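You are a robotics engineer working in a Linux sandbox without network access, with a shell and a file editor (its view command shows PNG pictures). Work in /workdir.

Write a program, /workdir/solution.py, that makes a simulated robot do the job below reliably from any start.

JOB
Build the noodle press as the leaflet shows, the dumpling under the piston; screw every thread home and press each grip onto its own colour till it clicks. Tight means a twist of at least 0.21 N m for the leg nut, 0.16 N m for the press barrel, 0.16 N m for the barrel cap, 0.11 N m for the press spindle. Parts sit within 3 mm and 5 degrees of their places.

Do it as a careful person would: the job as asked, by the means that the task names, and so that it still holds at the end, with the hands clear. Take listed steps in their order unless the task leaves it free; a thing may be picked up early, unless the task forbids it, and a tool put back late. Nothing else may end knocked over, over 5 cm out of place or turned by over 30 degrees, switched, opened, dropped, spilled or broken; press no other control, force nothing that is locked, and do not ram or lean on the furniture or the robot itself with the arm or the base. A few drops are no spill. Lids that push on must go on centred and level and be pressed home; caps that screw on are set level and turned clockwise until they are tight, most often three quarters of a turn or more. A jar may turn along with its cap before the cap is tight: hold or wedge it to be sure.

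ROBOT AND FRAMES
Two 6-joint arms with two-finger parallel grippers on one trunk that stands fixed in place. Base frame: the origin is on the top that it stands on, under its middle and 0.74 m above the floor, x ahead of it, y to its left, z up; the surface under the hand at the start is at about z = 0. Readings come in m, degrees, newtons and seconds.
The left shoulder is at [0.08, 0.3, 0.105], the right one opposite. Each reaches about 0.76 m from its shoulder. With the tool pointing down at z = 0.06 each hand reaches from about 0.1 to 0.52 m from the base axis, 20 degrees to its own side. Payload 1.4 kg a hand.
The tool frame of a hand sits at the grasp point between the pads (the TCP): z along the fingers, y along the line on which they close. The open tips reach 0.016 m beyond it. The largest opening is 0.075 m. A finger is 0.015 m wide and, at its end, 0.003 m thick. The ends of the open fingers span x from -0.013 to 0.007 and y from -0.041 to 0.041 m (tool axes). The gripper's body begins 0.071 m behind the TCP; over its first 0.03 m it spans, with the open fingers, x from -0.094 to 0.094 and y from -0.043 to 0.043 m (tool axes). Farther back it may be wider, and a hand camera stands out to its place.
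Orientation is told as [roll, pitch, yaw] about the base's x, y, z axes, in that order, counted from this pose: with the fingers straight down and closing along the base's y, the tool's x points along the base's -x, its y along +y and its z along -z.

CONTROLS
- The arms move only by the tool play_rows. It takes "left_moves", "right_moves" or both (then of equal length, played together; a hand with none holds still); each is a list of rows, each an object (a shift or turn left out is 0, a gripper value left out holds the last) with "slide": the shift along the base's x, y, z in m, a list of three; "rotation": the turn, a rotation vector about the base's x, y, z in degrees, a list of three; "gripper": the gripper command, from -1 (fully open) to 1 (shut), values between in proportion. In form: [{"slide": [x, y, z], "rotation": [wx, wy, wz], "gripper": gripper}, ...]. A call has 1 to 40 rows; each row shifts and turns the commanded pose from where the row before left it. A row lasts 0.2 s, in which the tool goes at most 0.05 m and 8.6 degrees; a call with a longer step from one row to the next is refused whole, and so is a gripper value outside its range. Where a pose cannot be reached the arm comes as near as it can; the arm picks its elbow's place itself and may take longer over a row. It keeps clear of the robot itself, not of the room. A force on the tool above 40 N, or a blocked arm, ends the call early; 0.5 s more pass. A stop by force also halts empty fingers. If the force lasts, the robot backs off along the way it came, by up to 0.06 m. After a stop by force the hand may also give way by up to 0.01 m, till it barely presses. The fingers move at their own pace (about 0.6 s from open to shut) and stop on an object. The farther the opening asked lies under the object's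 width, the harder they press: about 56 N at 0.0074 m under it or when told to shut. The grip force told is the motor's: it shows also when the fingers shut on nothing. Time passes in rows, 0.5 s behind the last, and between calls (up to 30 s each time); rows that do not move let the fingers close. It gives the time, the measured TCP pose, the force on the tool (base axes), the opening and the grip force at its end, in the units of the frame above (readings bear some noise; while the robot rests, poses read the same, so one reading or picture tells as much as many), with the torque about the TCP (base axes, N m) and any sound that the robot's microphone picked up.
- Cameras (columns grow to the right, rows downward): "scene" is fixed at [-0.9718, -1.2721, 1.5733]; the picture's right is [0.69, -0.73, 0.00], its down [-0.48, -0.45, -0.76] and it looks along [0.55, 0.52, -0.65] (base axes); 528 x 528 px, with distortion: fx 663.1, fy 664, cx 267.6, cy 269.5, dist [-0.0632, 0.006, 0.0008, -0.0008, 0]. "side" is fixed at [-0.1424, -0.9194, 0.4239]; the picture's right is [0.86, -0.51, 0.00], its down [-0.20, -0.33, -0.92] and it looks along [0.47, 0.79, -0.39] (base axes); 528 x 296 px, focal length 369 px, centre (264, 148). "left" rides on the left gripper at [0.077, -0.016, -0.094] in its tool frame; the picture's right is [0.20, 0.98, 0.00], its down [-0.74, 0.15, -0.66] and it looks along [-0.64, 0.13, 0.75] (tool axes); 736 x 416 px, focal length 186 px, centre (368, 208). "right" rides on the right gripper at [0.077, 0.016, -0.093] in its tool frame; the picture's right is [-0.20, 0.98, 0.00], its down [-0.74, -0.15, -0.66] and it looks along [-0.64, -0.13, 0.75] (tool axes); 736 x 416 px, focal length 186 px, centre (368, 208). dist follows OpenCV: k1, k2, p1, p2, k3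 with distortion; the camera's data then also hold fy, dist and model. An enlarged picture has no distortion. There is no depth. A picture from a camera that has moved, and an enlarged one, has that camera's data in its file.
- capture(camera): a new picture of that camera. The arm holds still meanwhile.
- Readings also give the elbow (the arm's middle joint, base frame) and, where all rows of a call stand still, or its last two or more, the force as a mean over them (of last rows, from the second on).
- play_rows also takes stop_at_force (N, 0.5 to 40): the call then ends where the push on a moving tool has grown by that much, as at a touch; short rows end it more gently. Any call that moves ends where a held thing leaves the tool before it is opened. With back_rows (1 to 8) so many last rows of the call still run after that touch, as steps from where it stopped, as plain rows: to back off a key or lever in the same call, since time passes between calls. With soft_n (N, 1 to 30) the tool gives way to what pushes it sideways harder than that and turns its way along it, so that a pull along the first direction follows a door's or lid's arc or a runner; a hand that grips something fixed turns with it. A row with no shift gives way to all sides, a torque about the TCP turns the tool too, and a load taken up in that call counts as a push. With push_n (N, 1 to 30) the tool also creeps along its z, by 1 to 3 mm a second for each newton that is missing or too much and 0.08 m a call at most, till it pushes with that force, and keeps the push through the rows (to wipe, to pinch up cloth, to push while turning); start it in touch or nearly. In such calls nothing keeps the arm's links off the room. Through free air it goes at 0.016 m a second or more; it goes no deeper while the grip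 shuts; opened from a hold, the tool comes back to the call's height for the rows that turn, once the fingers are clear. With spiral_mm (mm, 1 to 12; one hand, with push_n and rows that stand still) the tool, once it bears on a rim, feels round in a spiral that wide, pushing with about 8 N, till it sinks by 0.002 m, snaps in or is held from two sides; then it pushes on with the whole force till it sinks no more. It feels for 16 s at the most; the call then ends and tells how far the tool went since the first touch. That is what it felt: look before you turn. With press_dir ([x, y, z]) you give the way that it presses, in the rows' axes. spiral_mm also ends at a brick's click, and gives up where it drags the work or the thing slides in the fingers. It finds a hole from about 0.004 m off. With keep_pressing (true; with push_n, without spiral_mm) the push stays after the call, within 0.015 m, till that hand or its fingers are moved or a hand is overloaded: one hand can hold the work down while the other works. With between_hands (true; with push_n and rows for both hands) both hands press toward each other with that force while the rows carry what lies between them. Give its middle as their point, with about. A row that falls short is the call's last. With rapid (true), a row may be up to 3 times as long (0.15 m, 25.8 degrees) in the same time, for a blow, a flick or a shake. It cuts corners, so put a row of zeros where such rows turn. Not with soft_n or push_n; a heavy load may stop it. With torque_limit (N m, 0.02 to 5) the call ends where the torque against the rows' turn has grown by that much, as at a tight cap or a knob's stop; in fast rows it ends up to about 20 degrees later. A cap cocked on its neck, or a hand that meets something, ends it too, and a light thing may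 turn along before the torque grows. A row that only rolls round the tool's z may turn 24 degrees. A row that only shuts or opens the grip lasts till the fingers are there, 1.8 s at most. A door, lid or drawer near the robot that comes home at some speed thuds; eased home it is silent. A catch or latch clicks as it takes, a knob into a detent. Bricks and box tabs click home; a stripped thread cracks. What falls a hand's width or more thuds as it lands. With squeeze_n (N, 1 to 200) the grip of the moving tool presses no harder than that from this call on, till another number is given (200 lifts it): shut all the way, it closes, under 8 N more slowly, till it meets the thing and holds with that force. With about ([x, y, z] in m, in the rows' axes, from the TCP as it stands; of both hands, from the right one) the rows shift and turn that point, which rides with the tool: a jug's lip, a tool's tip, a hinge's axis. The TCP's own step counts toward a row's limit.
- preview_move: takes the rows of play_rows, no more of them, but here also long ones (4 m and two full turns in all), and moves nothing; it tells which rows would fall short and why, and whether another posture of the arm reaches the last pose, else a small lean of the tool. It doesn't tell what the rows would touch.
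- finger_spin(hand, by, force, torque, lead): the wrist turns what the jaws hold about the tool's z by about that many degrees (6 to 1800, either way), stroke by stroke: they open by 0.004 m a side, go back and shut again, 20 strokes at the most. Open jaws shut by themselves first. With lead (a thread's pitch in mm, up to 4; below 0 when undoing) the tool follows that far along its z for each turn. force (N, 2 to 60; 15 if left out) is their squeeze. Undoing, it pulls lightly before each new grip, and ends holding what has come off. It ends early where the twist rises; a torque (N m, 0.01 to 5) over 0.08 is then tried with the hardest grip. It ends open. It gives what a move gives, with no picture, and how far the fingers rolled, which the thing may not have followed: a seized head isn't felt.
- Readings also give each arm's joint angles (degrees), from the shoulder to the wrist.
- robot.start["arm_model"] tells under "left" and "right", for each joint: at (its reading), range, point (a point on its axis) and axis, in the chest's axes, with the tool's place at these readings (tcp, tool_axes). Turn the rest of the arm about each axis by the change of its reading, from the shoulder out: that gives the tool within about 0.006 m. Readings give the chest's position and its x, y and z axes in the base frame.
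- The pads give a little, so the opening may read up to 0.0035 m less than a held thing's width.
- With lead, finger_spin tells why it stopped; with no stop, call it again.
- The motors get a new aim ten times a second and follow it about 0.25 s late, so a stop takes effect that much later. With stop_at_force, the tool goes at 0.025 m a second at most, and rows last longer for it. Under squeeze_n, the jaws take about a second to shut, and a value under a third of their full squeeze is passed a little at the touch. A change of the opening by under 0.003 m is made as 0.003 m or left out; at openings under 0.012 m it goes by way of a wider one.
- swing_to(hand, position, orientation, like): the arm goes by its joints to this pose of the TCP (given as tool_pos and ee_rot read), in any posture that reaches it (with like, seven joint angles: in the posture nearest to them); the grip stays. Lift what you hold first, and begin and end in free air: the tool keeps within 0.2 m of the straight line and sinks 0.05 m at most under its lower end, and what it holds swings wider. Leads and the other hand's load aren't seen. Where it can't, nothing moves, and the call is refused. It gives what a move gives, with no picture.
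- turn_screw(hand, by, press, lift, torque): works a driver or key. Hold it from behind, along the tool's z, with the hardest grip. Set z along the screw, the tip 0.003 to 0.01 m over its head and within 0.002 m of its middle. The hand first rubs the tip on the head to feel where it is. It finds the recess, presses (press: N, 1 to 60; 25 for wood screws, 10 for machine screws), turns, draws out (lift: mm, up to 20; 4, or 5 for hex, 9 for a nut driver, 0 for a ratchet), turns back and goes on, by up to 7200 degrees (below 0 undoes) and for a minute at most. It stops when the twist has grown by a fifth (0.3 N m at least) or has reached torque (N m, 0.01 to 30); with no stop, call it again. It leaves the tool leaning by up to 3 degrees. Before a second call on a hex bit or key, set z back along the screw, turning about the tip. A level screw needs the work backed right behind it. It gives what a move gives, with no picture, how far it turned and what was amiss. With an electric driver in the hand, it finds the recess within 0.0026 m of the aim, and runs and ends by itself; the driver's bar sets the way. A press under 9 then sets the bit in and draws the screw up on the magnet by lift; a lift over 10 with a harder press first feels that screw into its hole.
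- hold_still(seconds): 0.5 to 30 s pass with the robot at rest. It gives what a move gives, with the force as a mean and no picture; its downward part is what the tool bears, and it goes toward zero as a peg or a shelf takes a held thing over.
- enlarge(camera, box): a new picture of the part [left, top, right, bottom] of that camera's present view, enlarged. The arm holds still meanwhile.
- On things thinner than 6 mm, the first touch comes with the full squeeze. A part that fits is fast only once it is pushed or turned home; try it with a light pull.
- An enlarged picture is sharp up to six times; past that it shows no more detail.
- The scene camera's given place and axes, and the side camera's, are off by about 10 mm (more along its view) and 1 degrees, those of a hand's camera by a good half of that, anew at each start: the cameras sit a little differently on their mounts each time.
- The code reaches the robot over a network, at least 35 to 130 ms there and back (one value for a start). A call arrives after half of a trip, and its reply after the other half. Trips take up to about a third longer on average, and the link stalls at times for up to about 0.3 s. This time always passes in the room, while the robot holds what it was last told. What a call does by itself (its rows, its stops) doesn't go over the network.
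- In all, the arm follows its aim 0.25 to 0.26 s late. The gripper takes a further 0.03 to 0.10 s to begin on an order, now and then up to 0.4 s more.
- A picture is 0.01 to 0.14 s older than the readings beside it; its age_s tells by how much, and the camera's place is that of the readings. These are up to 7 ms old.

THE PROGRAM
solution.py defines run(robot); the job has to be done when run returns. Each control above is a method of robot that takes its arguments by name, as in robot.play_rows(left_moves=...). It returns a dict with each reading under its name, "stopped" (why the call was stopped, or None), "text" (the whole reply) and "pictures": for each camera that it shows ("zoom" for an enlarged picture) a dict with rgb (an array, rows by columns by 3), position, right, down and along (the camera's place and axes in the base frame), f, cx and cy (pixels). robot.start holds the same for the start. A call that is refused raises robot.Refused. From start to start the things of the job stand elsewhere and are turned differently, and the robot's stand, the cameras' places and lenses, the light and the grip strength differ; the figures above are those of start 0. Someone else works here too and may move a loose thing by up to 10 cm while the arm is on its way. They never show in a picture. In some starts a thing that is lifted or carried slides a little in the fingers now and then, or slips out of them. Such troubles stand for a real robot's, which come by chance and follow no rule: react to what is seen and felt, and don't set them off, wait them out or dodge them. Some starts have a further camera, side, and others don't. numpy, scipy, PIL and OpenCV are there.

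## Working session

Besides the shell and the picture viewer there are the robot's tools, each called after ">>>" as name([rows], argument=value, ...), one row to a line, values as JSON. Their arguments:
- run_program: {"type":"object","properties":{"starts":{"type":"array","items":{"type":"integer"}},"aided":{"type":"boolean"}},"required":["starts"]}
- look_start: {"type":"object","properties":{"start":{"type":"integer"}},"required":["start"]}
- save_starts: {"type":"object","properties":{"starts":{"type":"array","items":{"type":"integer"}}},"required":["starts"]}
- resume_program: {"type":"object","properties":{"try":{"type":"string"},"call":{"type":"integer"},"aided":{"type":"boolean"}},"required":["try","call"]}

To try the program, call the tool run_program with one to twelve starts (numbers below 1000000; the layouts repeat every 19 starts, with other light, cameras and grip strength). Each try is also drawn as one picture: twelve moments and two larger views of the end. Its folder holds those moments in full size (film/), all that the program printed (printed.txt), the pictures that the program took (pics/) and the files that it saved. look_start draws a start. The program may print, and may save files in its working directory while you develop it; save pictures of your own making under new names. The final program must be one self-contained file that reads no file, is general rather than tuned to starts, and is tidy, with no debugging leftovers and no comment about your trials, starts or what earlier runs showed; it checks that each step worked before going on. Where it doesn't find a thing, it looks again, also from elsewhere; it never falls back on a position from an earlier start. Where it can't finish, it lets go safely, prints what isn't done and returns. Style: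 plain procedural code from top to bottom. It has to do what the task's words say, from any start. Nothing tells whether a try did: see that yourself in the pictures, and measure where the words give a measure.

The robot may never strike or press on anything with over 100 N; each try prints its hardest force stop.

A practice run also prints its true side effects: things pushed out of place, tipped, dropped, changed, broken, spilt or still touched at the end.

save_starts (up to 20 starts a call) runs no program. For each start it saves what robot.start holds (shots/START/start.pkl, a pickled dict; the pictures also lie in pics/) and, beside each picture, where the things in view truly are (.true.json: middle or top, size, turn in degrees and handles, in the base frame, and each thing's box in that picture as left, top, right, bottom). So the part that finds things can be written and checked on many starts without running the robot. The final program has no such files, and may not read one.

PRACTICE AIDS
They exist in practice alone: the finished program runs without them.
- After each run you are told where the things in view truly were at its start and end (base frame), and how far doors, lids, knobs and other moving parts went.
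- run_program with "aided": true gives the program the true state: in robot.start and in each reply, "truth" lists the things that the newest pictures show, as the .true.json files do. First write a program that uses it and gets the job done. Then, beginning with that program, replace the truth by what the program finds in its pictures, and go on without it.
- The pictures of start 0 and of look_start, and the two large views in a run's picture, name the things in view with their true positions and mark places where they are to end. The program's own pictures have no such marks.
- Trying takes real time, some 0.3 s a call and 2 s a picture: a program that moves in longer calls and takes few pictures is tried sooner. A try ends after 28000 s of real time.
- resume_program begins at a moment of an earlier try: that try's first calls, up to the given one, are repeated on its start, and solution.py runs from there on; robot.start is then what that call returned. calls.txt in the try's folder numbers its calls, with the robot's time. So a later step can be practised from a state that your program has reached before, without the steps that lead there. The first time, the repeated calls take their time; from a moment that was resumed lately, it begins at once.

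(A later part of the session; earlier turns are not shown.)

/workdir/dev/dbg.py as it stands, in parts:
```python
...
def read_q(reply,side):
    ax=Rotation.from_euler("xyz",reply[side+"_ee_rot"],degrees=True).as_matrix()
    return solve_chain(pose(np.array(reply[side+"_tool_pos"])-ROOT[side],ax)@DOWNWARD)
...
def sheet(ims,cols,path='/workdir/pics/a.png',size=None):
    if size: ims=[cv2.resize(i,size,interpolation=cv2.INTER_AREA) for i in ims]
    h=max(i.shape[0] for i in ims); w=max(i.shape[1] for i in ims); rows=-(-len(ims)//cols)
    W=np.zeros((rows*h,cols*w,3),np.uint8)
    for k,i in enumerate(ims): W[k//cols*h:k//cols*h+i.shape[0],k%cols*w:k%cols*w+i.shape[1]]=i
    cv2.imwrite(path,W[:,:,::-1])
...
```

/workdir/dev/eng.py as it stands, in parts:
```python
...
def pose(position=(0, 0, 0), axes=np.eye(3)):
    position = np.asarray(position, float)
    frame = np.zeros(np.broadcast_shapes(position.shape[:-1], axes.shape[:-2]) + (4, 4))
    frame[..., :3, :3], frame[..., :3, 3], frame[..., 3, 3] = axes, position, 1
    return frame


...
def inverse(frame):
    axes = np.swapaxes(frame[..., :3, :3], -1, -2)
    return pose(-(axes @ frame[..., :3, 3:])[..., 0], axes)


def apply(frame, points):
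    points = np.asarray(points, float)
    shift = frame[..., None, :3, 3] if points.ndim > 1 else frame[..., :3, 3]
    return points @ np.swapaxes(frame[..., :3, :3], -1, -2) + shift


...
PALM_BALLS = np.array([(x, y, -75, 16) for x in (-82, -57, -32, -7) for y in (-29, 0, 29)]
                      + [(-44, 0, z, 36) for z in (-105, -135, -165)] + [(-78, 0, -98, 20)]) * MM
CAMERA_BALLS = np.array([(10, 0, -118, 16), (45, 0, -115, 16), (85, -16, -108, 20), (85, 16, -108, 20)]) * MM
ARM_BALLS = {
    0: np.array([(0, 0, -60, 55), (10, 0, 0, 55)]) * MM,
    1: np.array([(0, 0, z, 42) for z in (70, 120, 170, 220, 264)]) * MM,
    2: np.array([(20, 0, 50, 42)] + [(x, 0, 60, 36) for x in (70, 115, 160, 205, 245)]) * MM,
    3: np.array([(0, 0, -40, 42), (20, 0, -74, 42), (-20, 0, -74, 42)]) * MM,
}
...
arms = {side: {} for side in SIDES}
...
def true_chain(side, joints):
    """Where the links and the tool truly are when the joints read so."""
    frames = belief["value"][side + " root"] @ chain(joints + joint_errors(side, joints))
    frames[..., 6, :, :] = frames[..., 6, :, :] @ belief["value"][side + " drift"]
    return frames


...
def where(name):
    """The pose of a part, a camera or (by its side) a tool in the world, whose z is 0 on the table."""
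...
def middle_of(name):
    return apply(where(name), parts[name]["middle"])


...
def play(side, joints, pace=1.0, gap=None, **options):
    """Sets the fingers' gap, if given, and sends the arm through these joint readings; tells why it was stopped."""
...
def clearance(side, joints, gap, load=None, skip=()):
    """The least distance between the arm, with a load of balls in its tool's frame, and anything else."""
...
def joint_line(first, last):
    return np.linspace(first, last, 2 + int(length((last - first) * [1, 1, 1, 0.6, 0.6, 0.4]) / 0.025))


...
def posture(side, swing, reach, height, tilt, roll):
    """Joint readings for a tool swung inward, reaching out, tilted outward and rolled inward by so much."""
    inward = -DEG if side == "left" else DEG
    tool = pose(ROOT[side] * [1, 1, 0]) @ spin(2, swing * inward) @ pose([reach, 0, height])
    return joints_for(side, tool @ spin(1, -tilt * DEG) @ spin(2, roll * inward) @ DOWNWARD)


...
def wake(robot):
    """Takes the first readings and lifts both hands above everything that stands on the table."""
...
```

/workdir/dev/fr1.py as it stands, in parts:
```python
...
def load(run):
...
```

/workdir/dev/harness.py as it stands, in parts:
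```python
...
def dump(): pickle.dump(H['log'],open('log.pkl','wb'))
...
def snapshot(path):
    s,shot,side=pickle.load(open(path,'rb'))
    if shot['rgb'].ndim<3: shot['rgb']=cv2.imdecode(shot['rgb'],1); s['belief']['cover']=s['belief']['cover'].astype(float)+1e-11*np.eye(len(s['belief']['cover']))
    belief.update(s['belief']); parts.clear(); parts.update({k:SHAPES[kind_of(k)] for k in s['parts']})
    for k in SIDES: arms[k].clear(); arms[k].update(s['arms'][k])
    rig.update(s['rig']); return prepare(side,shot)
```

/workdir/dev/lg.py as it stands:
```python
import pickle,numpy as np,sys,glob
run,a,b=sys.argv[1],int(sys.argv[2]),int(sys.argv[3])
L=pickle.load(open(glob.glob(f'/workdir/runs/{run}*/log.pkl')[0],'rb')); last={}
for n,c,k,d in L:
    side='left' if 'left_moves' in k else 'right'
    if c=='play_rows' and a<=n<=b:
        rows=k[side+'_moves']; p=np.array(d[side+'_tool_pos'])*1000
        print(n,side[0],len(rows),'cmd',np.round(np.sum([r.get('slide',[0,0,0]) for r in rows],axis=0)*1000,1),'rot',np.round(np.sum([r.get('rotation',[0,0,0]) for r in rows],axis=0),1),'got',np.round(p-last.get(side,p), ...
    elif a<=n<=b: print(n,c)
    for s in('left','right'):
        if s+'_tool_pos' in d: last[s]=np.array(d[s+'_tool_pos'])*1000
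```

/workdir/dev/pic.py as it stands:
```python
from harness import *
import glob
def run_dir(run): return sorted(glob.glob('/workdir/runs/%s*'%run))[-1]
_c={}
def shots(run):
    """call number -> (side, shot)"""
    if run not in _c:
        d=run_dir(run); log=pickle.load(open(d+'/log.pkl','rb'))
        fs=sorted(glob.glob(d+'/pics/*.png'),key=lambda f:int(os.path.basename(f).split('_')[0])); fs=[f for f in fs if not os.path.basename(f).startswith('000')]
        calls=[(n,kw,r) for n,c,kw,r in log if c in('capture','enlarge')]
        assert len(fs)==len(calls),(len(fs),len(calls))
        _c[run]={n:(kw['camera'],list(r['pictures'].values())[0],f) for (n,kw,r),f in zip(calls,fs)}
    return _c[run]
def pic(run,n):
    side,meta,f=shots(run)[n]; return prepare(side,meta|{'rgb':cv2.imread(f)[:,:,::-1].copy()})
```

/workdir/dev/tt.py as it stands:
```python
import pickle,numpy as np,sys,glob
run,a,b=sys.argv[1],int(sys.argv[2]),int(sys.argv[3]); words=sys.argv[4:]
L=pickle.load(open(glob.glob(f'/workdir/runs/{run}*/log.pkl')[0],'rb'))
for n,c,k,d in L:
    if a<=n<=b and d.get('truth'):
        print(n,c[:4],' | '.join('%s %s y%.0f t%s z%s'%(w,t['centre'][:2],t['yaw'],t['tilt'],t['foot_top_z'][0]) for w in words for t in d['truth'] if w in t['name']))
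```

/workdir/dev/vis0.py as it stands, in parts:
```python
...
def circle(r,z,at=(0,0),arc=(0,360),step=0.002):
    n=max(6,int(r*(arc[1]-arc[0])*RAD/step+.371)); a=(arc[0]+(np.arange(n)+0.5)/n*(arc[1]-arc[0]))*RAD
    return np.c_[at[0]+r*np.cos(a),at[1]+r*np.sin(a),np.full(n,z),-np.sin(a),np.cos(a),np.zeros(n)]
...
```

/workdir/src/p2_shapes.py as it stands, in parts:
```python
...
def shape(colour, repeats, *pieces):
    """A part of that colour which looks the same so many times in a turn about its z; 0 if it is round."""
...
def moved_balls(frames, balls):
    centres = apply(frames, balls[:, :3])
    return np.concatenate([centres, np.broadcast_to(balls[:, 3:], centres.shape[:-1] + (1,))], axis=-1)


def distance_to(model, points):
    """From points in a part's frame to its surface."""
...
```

```bash
cd /workdir && cp -r src dev/src_bak_1840; wc -l /tmp/ev1.txt; grep FAIL /tmp/ev1.txt | tail -n +8 | cut -c1-170; awk '{for(i=1;i<=NF;i++) if($i ~ /^[0-9]+s$/){t=$i+0; n=$4; s[n]+=t; c[n]++}} END{for(k in s) print k, c[k], s[k]/c[k]}' /tmp/ev1.txt; python dev/lg.py 069 1069 1080 | cut -c1-200; python dev/tt.py 069 1060 1145 "press spindle" "press base" | tail -30; sed -n '/DONE die/,/DONE barrel/p' runs/069*/trace.txt | cut -c1-170 | head -40
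```

```text
264 /tmp/ev1.txt
247 FAIL L17 nut 3 r14 z102 lean 139 [ 0.35 -0.24] 173s ['no grasp was found', 'no grasp was found']
253 FAIL L3 spindle r249 z37 lean 47 [ 0.46 -0.48] 91s ['no grasp was found', 'no grasp was found']
254 FAIL L13 red grip r47 z109 lean 180 [0.45 0.18] 277s ['no grasp was found', 'no grasp was found']
spindle 16 67.75
barrel 16 4.375
cap 16 2.875
dish 17 0
dumpling 16 6.625
nut 51 15.7451
leg 51 1.56863
red 16 36.5
die 16 3.9375
piston 16 10.0625
plate 17 0.0588235
green 16 20.8125
1069 enlarge
1070 r 1 cmd [0 0 0] rot [0 0 0] got [0.8 0.  0.4] F [-0.7, -0.2, -1.5] gap 0.0384  {'squeeze_n': 200} 
1071 preview_move
1072 preview_move
1073 r 1 cmd [0 0 0] rot [0 0 0] got [0. 0. 0.] F [-0.9, 0.2, -0.8] gap 0.0464  {'squeeze_n': 200} 
1074 preview_move
1075 r 1 cmd [0 0 0] rot [0 0 0] got [-0.1  0.  -0.1] F [0.0, 0.8, 0.6] gap 0.0424  {'squeeze_n': 200} 
1076 preview_move
1077 r 5 cmd [  3.2 -25.3  55.1] rot [  9.4  -4.5 -15.4] got [  4.3 -28.4  54.7] F [0.0, 0.3, -1.0] gap 0.0424  {} 
1078 r 11 cmd [ 10.7   1.  -37.5] rot [ 22.    3.9 -69.7] got [  7.7   0.7 -36.9] F [1.3, 0.6, 1.0] gap 0.0424  {} 
1079 r 4 cmd [-15.6   8.3 -28.1] rot [ 3.2 10.  -4.4] got [-14.8   8.  -28.5] F [0.5, 0.2, 0.9] gap 0.0424  {} 
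1080 capture
1116 enla press spindle [0.317, -0.157] y71 t0 z0.168 | press base [0.318, -0.158] y-94 t0 z0.0
1117 play press spindle [0.317, -0.157] y71 t0 z0.168 | press base [0.318, -0.158] y-94 t0 z0.0
1118 play press spindle [0.317, -0.157] y71 t0 z0.168 | press base [0.318, -0.158] y-94 t0 z0.0
1119 play press spindle [0.317, -0.157] y71 t0 z0.168 | press base [0.318, -0.158] y-94 t0 z0.0
1120 enla press spindle [0.317, -0.157] y71 t0 z0.168 | press base [0.318, -0.158] y-94 t0 z0.0
1121 enla press spindle [0.317, -0.157] y71 t0 z0.168 | press base [0.318, -0.158] y-94 t0 z0.0
1122 play press spindle [0.317, -0.157] y71 t0 z0.168 | press base [0.318, -0.158] y-94 t0 z0.0
1123 play press spindle [0.317, -0.157] y71 t0 z0.168 | press base [0.318, -0.158] y-94 t0 z0.0
1124 play press spindle [0.317, -0.157] y71 t0 z0.168 | press base [0.318, -0.158] y-94 t0 z0.0
1125 play press spindle [0.317, -0.157] y71 t0 z0.168 | press base [0.318, -0.158] y-94 t0 z0.0
1126 play press spindle [0.317, -0.157] y71 t0 z0.168 | press base [0.318, -0.158] y-94 t0 z0.0
1127 play press spindle [0.317, -0.157] y71 t0 z0.168 | press base [0.318, -0.158] y-94 t0 z0.0
1128 play press spindle [0.317, -0.157] y71 t0 z0.168 | press base [0.318, -0.158] y-94 t0 z0.0
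1129 play press spindle [0.317, -0.157] y71 t0 z0.168 | press base [0.318, -0.158] y-94 t0 z0.0
1130 play press spindle [0.317, -0.157] y71 t0 z0.168 | press base [0.318, -0.158] y-94 t0 z0.0
1131 play press spindle [0.317, -0.157] y71 t0 z0.168 | press base [0.318, -0.158] y-94 t0 z0.0
1132 play press spindle [0.317, -0.157] y71 t0 z0.168 | press base [0.318, -0.158] y-94 t0 z0.0
1133 enla press spindle [0.317, -0.157] y71 t0 z0.168 | press base [0.318, -0.158] y-94 t0 z0.0
1134 play press spindle [0.317, -0.157] y71 t0 z0.168 | press base [0.318, -0.158] y-94 t0 z0.0
1135 play press spindle [0.317, -0.157] y71 t0 z0.168 | press base [0.318, -0.158] y-94 t0 z0.0
1136 play press spindle [0.317, -0.157] y71 t0 z0.168 | press base [0.318, -0.158] y-94 t0 z0.0
1137 enla press spindle [0.317, -0.157] y71 t0 z0.168 | press base [0.318, -0.158] y-94 t0 z0.0
1138 enla press spindle [0.317, -0.157] y71 t0 z0.168 | press base [0.318, -0.158] y-94 t0 z0.0
1139 play press spindle [0.317, -0.157] y71 t0 z0.168 | press base [0.318, -0.158] y-94 t0 z0.0
1140 play press spindle [0.317, -0.157] y71 t0 z0.168 | press base [0.318, -0.158] y-94 t0 z0.0
1141 play press spindle [0.317, -0.157] y71 t0 z0.168 | press base [0.318, -0.158] y-94 t0 z0.0
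1142 enla press spindle [0.317, -0.157] y71 t0 z0.168 | press base [0.318, -0.158] y-94 t0 z0.0
1143 play press spindle [0.317, -0.157] y71 t0 z0.168 | press base [0.318, -0.158] y-94 t0 z0.0
1144 enla press spindle [0.317, -0.157] y71 t0 z0.168 | press base [0.318, -0.158] y-94 t0 z0.0
1145 play press spindle [0.317, -0.157] y71 t0 z0.168 | press base [0.318, -0.158] y-94 t0 z0.0
[534 t885] DONE die [([0.318, -0.157], -165.0, 0, 0.094)]
== [534] die  sim 885 real 1245 (waiting 1146)
[536 t887] take barrel left cost 1.88 placing 0.40 tilt 23 [0.584 0.189 0.   ]
[552 t908] set down barrel
   [559 t920] lowered [-1.   2.7 -0.4 -0.1 -0.4] F[-2 -1  6] T0.07 g54.6 [([0.188, 0.042], 50.0, 0, 0.0)]
[570 t926] take barrel left cost 0.56 placing 0.12 tilt 0 [0.181 0.043 0.   ]
[586 t943] set down barrel
   [592 t950] lowered [ 4.5 -1.   0.3 -0.4 -0.8] F[ 1 -4  7] T0.01 g54.6 [([0.168, -0.004], 35.0, 0, 0.0)]
[598 t955] take barrel left cost 2.99 placing 2.80 tilt 38 [ 0.161 -0.003  0.   ]
   [619 t979] fit [ 1.4 -0.1 22.5 -0.4 -0.6] [ 6.3 -1.6 22.4 -0.  -0.5] F[-2  6 -7] T-0.03 g54.5 [([0.323, -0.161], 74.0, 1, 0.116)]
   [623 t984] fit [ 0.7  0.4  7.  -0.2 -0.4] [ 0.5 -0.3  6.4 -0.  -0.2] F[ 3 -3  3] T-0.03 g54.2 [([0.317, -0.157], 72.0, 0, 0.1)]
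   [623 t984] entered [ 0.5 -0.3  6.4 -0.  -0.2] F[ 3 -3  3] T-0.03 g54.2
   [626 t986] height 6.1
   [631 t996] wind 135/135 tilt 62 z100.0 F[-5  0 -4] T-0.01 g54.5 [([0.317, -0.157], -47.0, 0, 0.099)]
   [636 t1007] wind 135/135 tilt 62 z99.2 F[-7 -2  0] T0.00 g54.0 [([0.318, -0.157], -74.0, 0, 0.099)]
   [637 t1007] height 5.3
   [641 t1017] wind 135/135 tilt 68 z99.3 F[-7 -4 -1] T0.03 g54.1 [([0.318, -0.157], -95.0, 0, 0.099)]
   [644 t1026] wind 136/135 tilt 60 z98.5 F[-8 -2 -6] T0.01 g54.2 [([0.318, -0.156], -120.0, 1, 0.099)]
   [645 t1026] height 5.0
   [650 t1038] wind 136/135 tilt 62 z99.0 F[-8 -1  0] T0.02 g54.1 [([0.318, -0.157], -141.0, 0, 0.099)]
   [654 t1048] wind 135/135 tilt 61 z98.3 F[-9 -3 -2] T-0.03 g54.2 [([0.318, -0.157], 175.0, 0, 0.099)]
   [655 t1048] height 4.7
   [659 t1058] wind 136/135 tilt 62 z98.8 F[  5 -10  -1] T-0.02 g53.9 [([0.318, -0.157], 127.0, 0, 0.098)]
   [664 t1069] wind 135/135 tilt 62 z98.0 F[-4  0  0] T0.01 g54.2 [([0.317, -0.157], 61.0, 0, 0.098)]
   [665 t1069] height 3.6
   [670 t1081] wind 135/135 tilt 68 z107.2 F[-8 -2  0] T0.01 g54.4 [([0.318, -0.157], 19.0, 0, 0.098)]
   [675 t1091] wind 135/135 tilt 69 z106.4 F[-8 -1  0] T0.05 g54.2 [([0.318, -0.156], -3.0, 1, 0.098)]
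barrel: it does not sit in its thread
   [683 t1106] looked from elsewhere barrel 0.78 [([0.318, -0.157], -15.0, 0, 0.098)]
   [684 t1106] height 2.8
   [692 t1126] wind 184/185 tilt 7 z97.9 F[0 0 2] T0.07 g55.0 [([0.318, -0.157], 161.0, 0, 0.097)]
   [694 t1135] wind 194/195 tilt 7 z96.8 F[0 1 0] T0.08 g54.0 [([0.318, -0.157], -35.0, 0, 0.095)]
   [695 t1135] height 1.3
   [697 t1145] wind 233/235 tilt 1 z95.3 F[3 1 3] T0.16 g55.1 [([0.317, -0.157], 92.0, 0, 0.094)]
   [699] stopped in row 4 (right hand): the torque grew by the amount asked; the commanded pose is now the measured one
   [699 t1152] wind 11/230 tilt 1 z95.2 F[3 1 1] T-0.22 g55.2 [([0.317, -0.157], 88.0, 0, 0.094)]
   [701 t1153] height 0.0
   [702 t1155] tighten barrel [-3.0, -124.0, 91.0, -94.0]
   [704 t1158] wind -0/3 tilt 1 z95.1 F[-2 -2  0] T-0.02 g54.4 [([0.318, -0.157], 91.0, 0, 0.094)]
   [705 t1159] wind 2/3 tilt 1 z95.1 F[-1 -5  0] T0.18 g54.4 [([0.318, -0.157], 89.0, 0, 0.094)]
```

```bash
cd /workdir && cat > /tmp/t6.py <<'E'
import sys; sys.path.insert(0,'/workdir/dev')
from pic import *
p=snapshot(run_dir('069')+'/s1080.pkl')
L={n:d for n,c,kw,d in pickle.load(open(run_dir('069')+'/log.pkl','rb'))}
q={n:read_q(L[n],'right') for n in (1075,1077,1078,1079)}
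print(L[1078]['text'][:600])
for a,b in ((1075,1077),(1077,1078),(1078,1079)):
  for s in np.linspace(0,1,6):
    j=q[a]+s*(q[b]-q[a]); fr=true_chain('right',j); out=[]
    for link in (2,3):
        B=moved_balls(fr[link],ARM_BALLS[link])
        for n in ('spindle','red grip','cap'):
            d=distance_to(parts[n],apply(inverse(where(n)),B[:,:3]))-B[:,3]; out.append('%d %s %.0f(b%d)'%(link,n[:3],d.min()/MM,d.argmin()))
    print(b,'%.1f'%s,(j/DEG).round(0),'room %.0f'%(clearance('right',j[None],.042)[0]/MM),out, apply(inverse(fr[2]),middle_of('red grip')).round(3),apply(inverse(fr[3]),middle_of('red grip')).round(3))
E
python /tmp/t6.py; ls runs/069*/film | head -20
```

```text
t: 1823.7
left_tool_pos: [0.184, 0.5019, 0.2408]
left_ee_rot: [-0.3, -25.0, 61.4]
left_wrist_force: [-0.9, -0.5, 0.6]
left_ft_torque: [0.01, 0.03, -0.01]
left_finger_gap: 0.0662
left_finger_force: 0.0
left_joint angles: [-58.2, -15.0, 0.0, 91.1, 78.9, 91.1, 2.9]
left_elbow: [0.035, 0.2592, 0.3601]
right_tool_pos: [0.1837, -0.2272, 0.0777]
right_ee_rot: [5.5, 8.1, -67.8]
right_wrist_force: [1.3, 0.6, 1.0]
right_ft_torque: [-0.01, 0.01, 0.03]
right_finger_gap: 0.0424
right_finger_force: 0.0
right_joint angles: [1.9, -32.1, 0.0, 140.3, 69.4, 80.5, 70.4]
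right_elbow: [-0.0601, -0.304, 0.3291]
righ
1077 0.0 [ 49.  -7.  39. -21. -14. -32.] room 15 ['2 spi 82(b5)', '2 red 73(b5)', '2 cap 109(b5)', '3 spi 60(b1)', '3 red 61(b1)', '3 cap 49(b1)'] [ 0.283 -0.112  0.026] [ 0.022 -0.112 -0.046]
1077 0.2 [ 46. -10.  38. -20. -13. -33.] room 21 ['2 spi 81(b5)', '2 red 71(b5)', '2 cap 117(b5)', '3 spi 51(b1)', '3 red 49(b1)', '3 cap 51(b1)'] [ 0.3   -0.1    0.017] [ 0.036 -0.1   -0.059]
1077 0.4 [ 43. -13.  37. -18. -13. -33.] room 27 ['2 spi 84(b5)', '2 red 73(b5)', '2 cap 127(b5)', '3 spi 43(b1)', '3 red 41(b1)', '3 cap 57(b1)'] [ 0.315 -0.088  0.007] [ 0.049 -0.088 -0.073]
1077 0.6 [ 40. -16.  36. -16. -12. -33.] room 28 ['2 spi 90(b5)', '2 red 79(b5)', '2 cap 139(b5)', '3 spi 36(b1)', '3 red 34(b1)', '3 cap 66(b1)'] [ 0.329 -0.076 -0.005] [ 0.061 -0.076 -0.086]
1077 0.8 [ 38. -19.  35. -14. -11. -33.] room 25 ['2 spi 99(b5)', '2 red 88(b5)', '2 cap 152(b5)', '3 spi 40(b1)', '3 red 32(b1)', '3 cap 78(b1)'] [ 0.342 -0.064 -0.018] [ 0.073 -0.064 -0.101]
1077 1.0 [ 35. -22.  34. -12. -11. -33.] room 29 ['2 spi 111(b5)', '2 red 100(b5)', '2 cap 167(b5)', '3 spi 46(b1)', '3 red 36(b1)', '3 cap 91(b1)'] [ 0.354 -0.052 -0.033] [ 0.085 -0.052 -0.115]
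1078 0.0 [ 35. -22.  34. -12. -11. -33.] room 29 ['2 spi 111(b5)', '2 red 100(b5)', '2 cap 167(b5)', '3 spi 46(b1)', '3 red 36(b1)', '3 cap 91(b1)'] [ 0.354 -0.052 -0.033] [ 0.085 -0.052 -0.115]
1078 0.2 [ 28. -24.  37. -14.  -7. -40.] room 31 ['2 spi 106(b5)', '2 red 95(b5)', '2 cap 164(b5)', '3 spi 40(b1)', '3 red 31(b1)', '3 cap 88(b1)'] [ 0.366 -0.021 -0.019] [ 0.097 -0.021 -0.108]
1078 0.4 [ 22. -26.  41. -15.  -3. -48.] room 31 ['2 spi 105(b5)', '2 red 94(b5)', '2 cap 164(b5)', '3 spi 41(b1)', '3 red 36(b1)', '3 cap 89(b1)'] [ 0.375  0.01  -0.006] [ 0.106  0.01  -0.1  ]
1078 0.6 [ 15. -28.  44. -17.   1. -55.] room 26 ['2 spi 109(b5)', '2 red 99(b5)', '2 cap 167(b5)', '3 spi 42(b1)', '3 red 48(b1)', '3 cap 95(b1)'] [0.379 0.04  0.007] [ 0.111  0.04  -0.092]
1078 0.8 [  9. -30.  47. -19.   5. -63.] room 26 ['2 spi 113(b5)', '2 red 107(b5)', '2 cap 171(b5)', '3 spi 61(b1)', '3 red 65(b1)', '3 cap 105(b1)'] [0.38 0.07 0.02] [ 0.113  0.07  -0.084]
1078 1.0 [  2. -32.  50. -21.   9. -70.] room 26 ['2 spi 119(b5)', '2 red 117(b5)', '2 cap 177(b5)', '3 spi 81(b1)', '3 red 83(b1)', '3 cap 118(b1)'] [0.377 0.1   0.032] [ 0.112  0.1   -0.075]
1079 0.0 [  2. -32.  50. -21.   9. -70.] room 26 ['2 spi 119(b5)', '2 red 117(b5)', '2 cap 177(b5)', '3 spi 81(b1)', '3 red 83(b1)', '3 cap 118(b1)'] [0.377 0.1   0.032] [ 0.112  0.1   -0.075]
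1079 0.2 [  2. -31.  51. -21.  10. -71.] room 26 ['2 spi 112(b5)', '2 red 112(b5)', '2 cap 170(b5)', '3 spi 80(b1)', '3 red 82(b1)', '3 cap 114(b1)'] [0.371 0.101 0.042] [ 0.11   0.101 -0.064]
1079 0.4 [  2. -30.  52. -22.  11. -72.] room 26 ['2 spi 106(b5)', '2 red 108(b5)', '2 cap 164(b5)', '3 spi 80(b1)', '3 red 82(b1)', '3 cap 111(b1)'] [0.365 0.102 0.053] [ 0.108  0.102 -0.053]
1079 0.6 [  1. -28.  53. -22.  12. -72.] room 26 ['2 spi 100(b5)', '2 red 104(b5)', '2 cap 158(b5)', '3 spi 80(b1)', '3 red 82(b1)', '3 cap 108(b1)'] [0.359 0.103 0.063] [ 0.105  0.103 -0.043]
1079 0.8 [  1. -27.  55. -23.  12. -73.] room 23 ['2 spi 94(b5)', '2 red 101(b5)', '2 cap 152(b5)', '3 spi 80(b1)', '3 red 84(b1)', '3 cap 107(b1)'] [0.352 0.104 0.072] [ 0.103  0.104 -0.032]
1079 1.0 [  1. -26.  56. -23.  13. -74.] room 19 ['2 spi 93(b5)', '2 red 98(b5)', '2 cap 147(b5)', '3 spi 81(b1)', '3 red 86(b1)', '3 cap 105(b1)'] [0.345 0.105 0.082] [ 0.1    0.105 -0.022]
00_0s.png
01_53s.png
02_105s.png
03_189s.png
04_293s.png
05_457s.png
06_668s.png
07_827s.png
08_1021s.png
09_1325s.png
10_1640s.png
11_1944s.png
```

View /workdir/start0/pics/000_side.png

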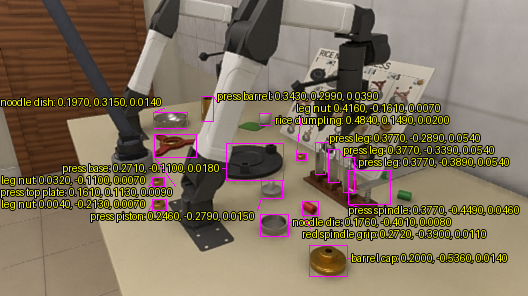

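```bash
cd /workdir && pkill -f mc_eval; cat > solution.py <<'E'
import sys; sys.path.insert(0,'/workdir/dev')
from harness import *
def run(robot):
    wake(robot); out=[]
    for side,args in (('right',(0,.26,.2,20,0)),('right',(45,.26,.2,20,0)),('right',(-40,.26,.2,20,0))):
        play(side,joint_line(arms[side]['joints'],posture(side,*args))[1:])
        for cam in ('scene','side'):
            s=robot.capture(camera=cam)['pictures'][cam]
            C=pose(s['position'],np.array([s['right'],s['down'],s['along']]).T)
            fr=true_chain(side,arms[side]['joints']); w=apply(inverse(C),fr[4][:3,3]); u=s['f']*w[:2]/w[2]+[s['cx'],s['cy']]; h=s['f']*.2/w[2]
            H_,W_=s['rgb'].shape[:2]; box=[int(max(u[0]-h,0)),int(max(u[1]-h,0)),int(min(u[0]+h,W_)),int(min(u[1]+h,H_))]
            try: out.append((robot.enlarge(camera=cam,box=box)['pictures']['zoom'],arms[side]['joints'],fr))
            except Exception as e: print(e)
    pickle.dump(out,open('wrist.pkl','wb'))
E
```

```text
(no output)
```

>>> run_program(starts=[0], aided=true)

```text
start 0: the program ran to its end; ended at 10 s after 17 calls; force stops 0; side effects: none; picture: runs/070_start0/film.png
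truly, at the start (base frame, m): press base middle [0.271, -0.11, 0.018], turned -90.0 degrees; noodle dish middle [0.197, 0.315, 0.014], turned 89.0 degrees; press leg middle [0.377, -0.289, 0.054], turned -90.0 degrees; press leg middle [0.377, -0.339, 0.054], turned -90.0 degrees; press leg middle [0.377, -0.389, 0.054], turned -90.0 degrees; press top plate middle [0.161, 0.113, 0.009], turned -107.0 degrees; noodle die middle [0.176, -0.401, 0.008], turned -166.0 degrees; rice dumpling middle [0.484, 0.149, 0.02], turned 95.0 degrees; press piston middle [0.246, -0.279, 0.015], turned -157.0 degrees; leg nut middle [0.416, -0.161, 0.007], turned 70.0 degrees; leg nut middle [0.004, -0.213, 0.007], turned 132.0 degrees; leg nut middle [0.032, -0.11, 0.007], turned -141.0 degrees; press barrel middle [0.343, 0.299, 0.039], turned 100.0 degrees; barrel cap middle [0.2, -0.536, 0.014], turned -172.0 degrees; press spindle middle [0.377, -0.449, 0.046], turned 0.0 degrees; red spindle grip middle [0.272, -0.39, 0.011], turned -85.0 degrees
truly, at the end (base frame, m): press base middle [0.271, -0.11, 0.018], turned -90.0 degrees; noodle dish middle [0.197, 0.315, 0.014], turned 89.0 degrees; press leg middle [0.377, -0.289, 0.054], turned -90.0 degrees; press leg middle [0.377, -0.339, 0.054], turned -90.0 degrees; press leg middle [0.377, -0.389, 0.054], turned -90.0 degrees; press top plate middle [0.161, 0.113, 0.009], turned -107.0 degrees; noodle die middle [0.176, -0.401, 0.008], turned -166.0 degrees; rice dumpling middle [0.484, 0.149, 0.02], turned 95.0 degrees; press piston middle [0.246, -0.279, 0.015], turned -157.0 degrees; leg nut middle [0.416, -0.161, 0.007], turned 70.0 degrees; leg nut middle [0.004, -0.213, 0.007], turned 132.0 degrees; leg nut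 middle [0.032, -0.11, 0.007], turned -141.0 degrees; press barrel middle [0.343, 0.299, 0.039], turned 100.0 degrees; barrel cap middle [0.2, -0.536, 0.014], turned -172.0 degrees; press spindle middle [0.377, -0.449, 0.046], turned 0.0 degrees; red spindle grip middle [0.272, -0.39, 0.011], turned -85.0 degrees
```

```bash
cd /workdir && cat > dev/wrist.py <<'E'
from harness import *
out=pickle.load(open('/workdir/runs/070_start0/wrist.pkl','rb')); ims=[]
for s,j,fr in out:
    C=inverse(pose(s['position'],np.array([s['right'],s['down'],s['along']]).T)); im=cv2.convertScaleAbs(s['rgb'],alpha=2.0)
    def px(p): w=apply(C,p); return s['f']*w[:2]/w[2]+[s['cx'],s['cy']],s['f']/w[2]
    for link,col in((2,(255,255,0)),(3,(0,255,255))):
        for b in moved_balls(fr[link],ARM_BALLS[link]): u,k=px(b[:3]); cv2.circle(im,tuple(int(x) for x in u),int(k*b[3]),col,1)
    for b in moved_balls(fr[6],np.vstack([PALM_BALLS[-4:],CAMERA_BALLS])): u,k=px(b[:3]); cv2.circle(im,tuple(int(x) for x in u),int(k*b[3]),(255,0,255),1)
    ims.append(cv2.resize(im,None,fx=480/im.shape[1],fy=480/im.shape[1]))
sheet(ims,3)
E
python dev/wrist.py
```

```text
(no output)
```

```bash
cd /workdir; wc -l src/*.py; ls dev runs | head -150
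```

```text
   154 src/p1_arm.py
   237 src/p2_shapes.py
   178 src/p3_belief.py
   264 src/p4_sight.py
   269 src/p5_motion.py
   472 src/p6_finding.py
   387 src/p7_handling.py
   133 src/p8_fitting.py
   148 src/p9_screwing.py
   272 src/pa_job.py
  2514 total
dev:
__pycache__
b005.pkl
ba.py
ba2.pkl
ba2.py
build.py
cal0.pkl
cal0.py
cams0.pkl
carve.py
chk_grip.py
data.py
dbg.py
dims.py
dims_cap.py
dims_lib.py
dims_sp.py
dims_sp2.py
ed.py
eng.py
exp_grip.py
exp_spindle.py
fr1.py
fr2.py
fr3.py
fr4.py
fr5.py
full.py
guardfit.py
harness.py
kerr.py
kerr2.py
kerr3.py
kin.py
kin0.py
lag.py
layouts.py
lg.py
look1.py
look2.py
look3.py
mc_eval.py
mc_make.py
models0.py
mv0.py
pairs.py
pic.py
pinch0.py
pinch1.py
plantest.py
raw.py
replay.py
sh.py
src_bak_0710
src_bak_1130
src_bak_1530
src_bak_1840
steps.py
stress.py
t1.py
t10.py
t11.py
t12.py
t13.py
t14.py
t2.py
t3.py
t4.py
t5.py
t6.py
t7.py
t8.py
t9.py
tq.py
tr.sh
traced.py
tt.py
vis0.py
wrist.py

runs:
002_start0
003_start11
004_start0
005_start0
006_start0
007_start0
008_start0
008_start1
008_start8
009_start1
009_start8
010_start0
010_start1
010_start8
011_start0
012_start0
013_start0
014_start0
015_start0
016_start0
017_start0
018_start0
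019_start0
020_start0
021_start0
022_start0
023_start0
024_start0
025_start0
026_start0
027_start0
028_start0
029_start0
030_start0
031_start0
032_start0
033_start0
034_start0
035_start0
036_start0
037_start0
038_start0
039_start0
040_start0
041_start0
042_start0
043_start0
044_start0
045_start0
046_start0
047_start0
048_start0
049_start1
050_start1
051_start1
052_start1
053_start1
054_start1
055_start1
056_start1
056_start2
056_start3
057_start1
058_start1
059_start1
060_start1
061_start2
062_start1
```

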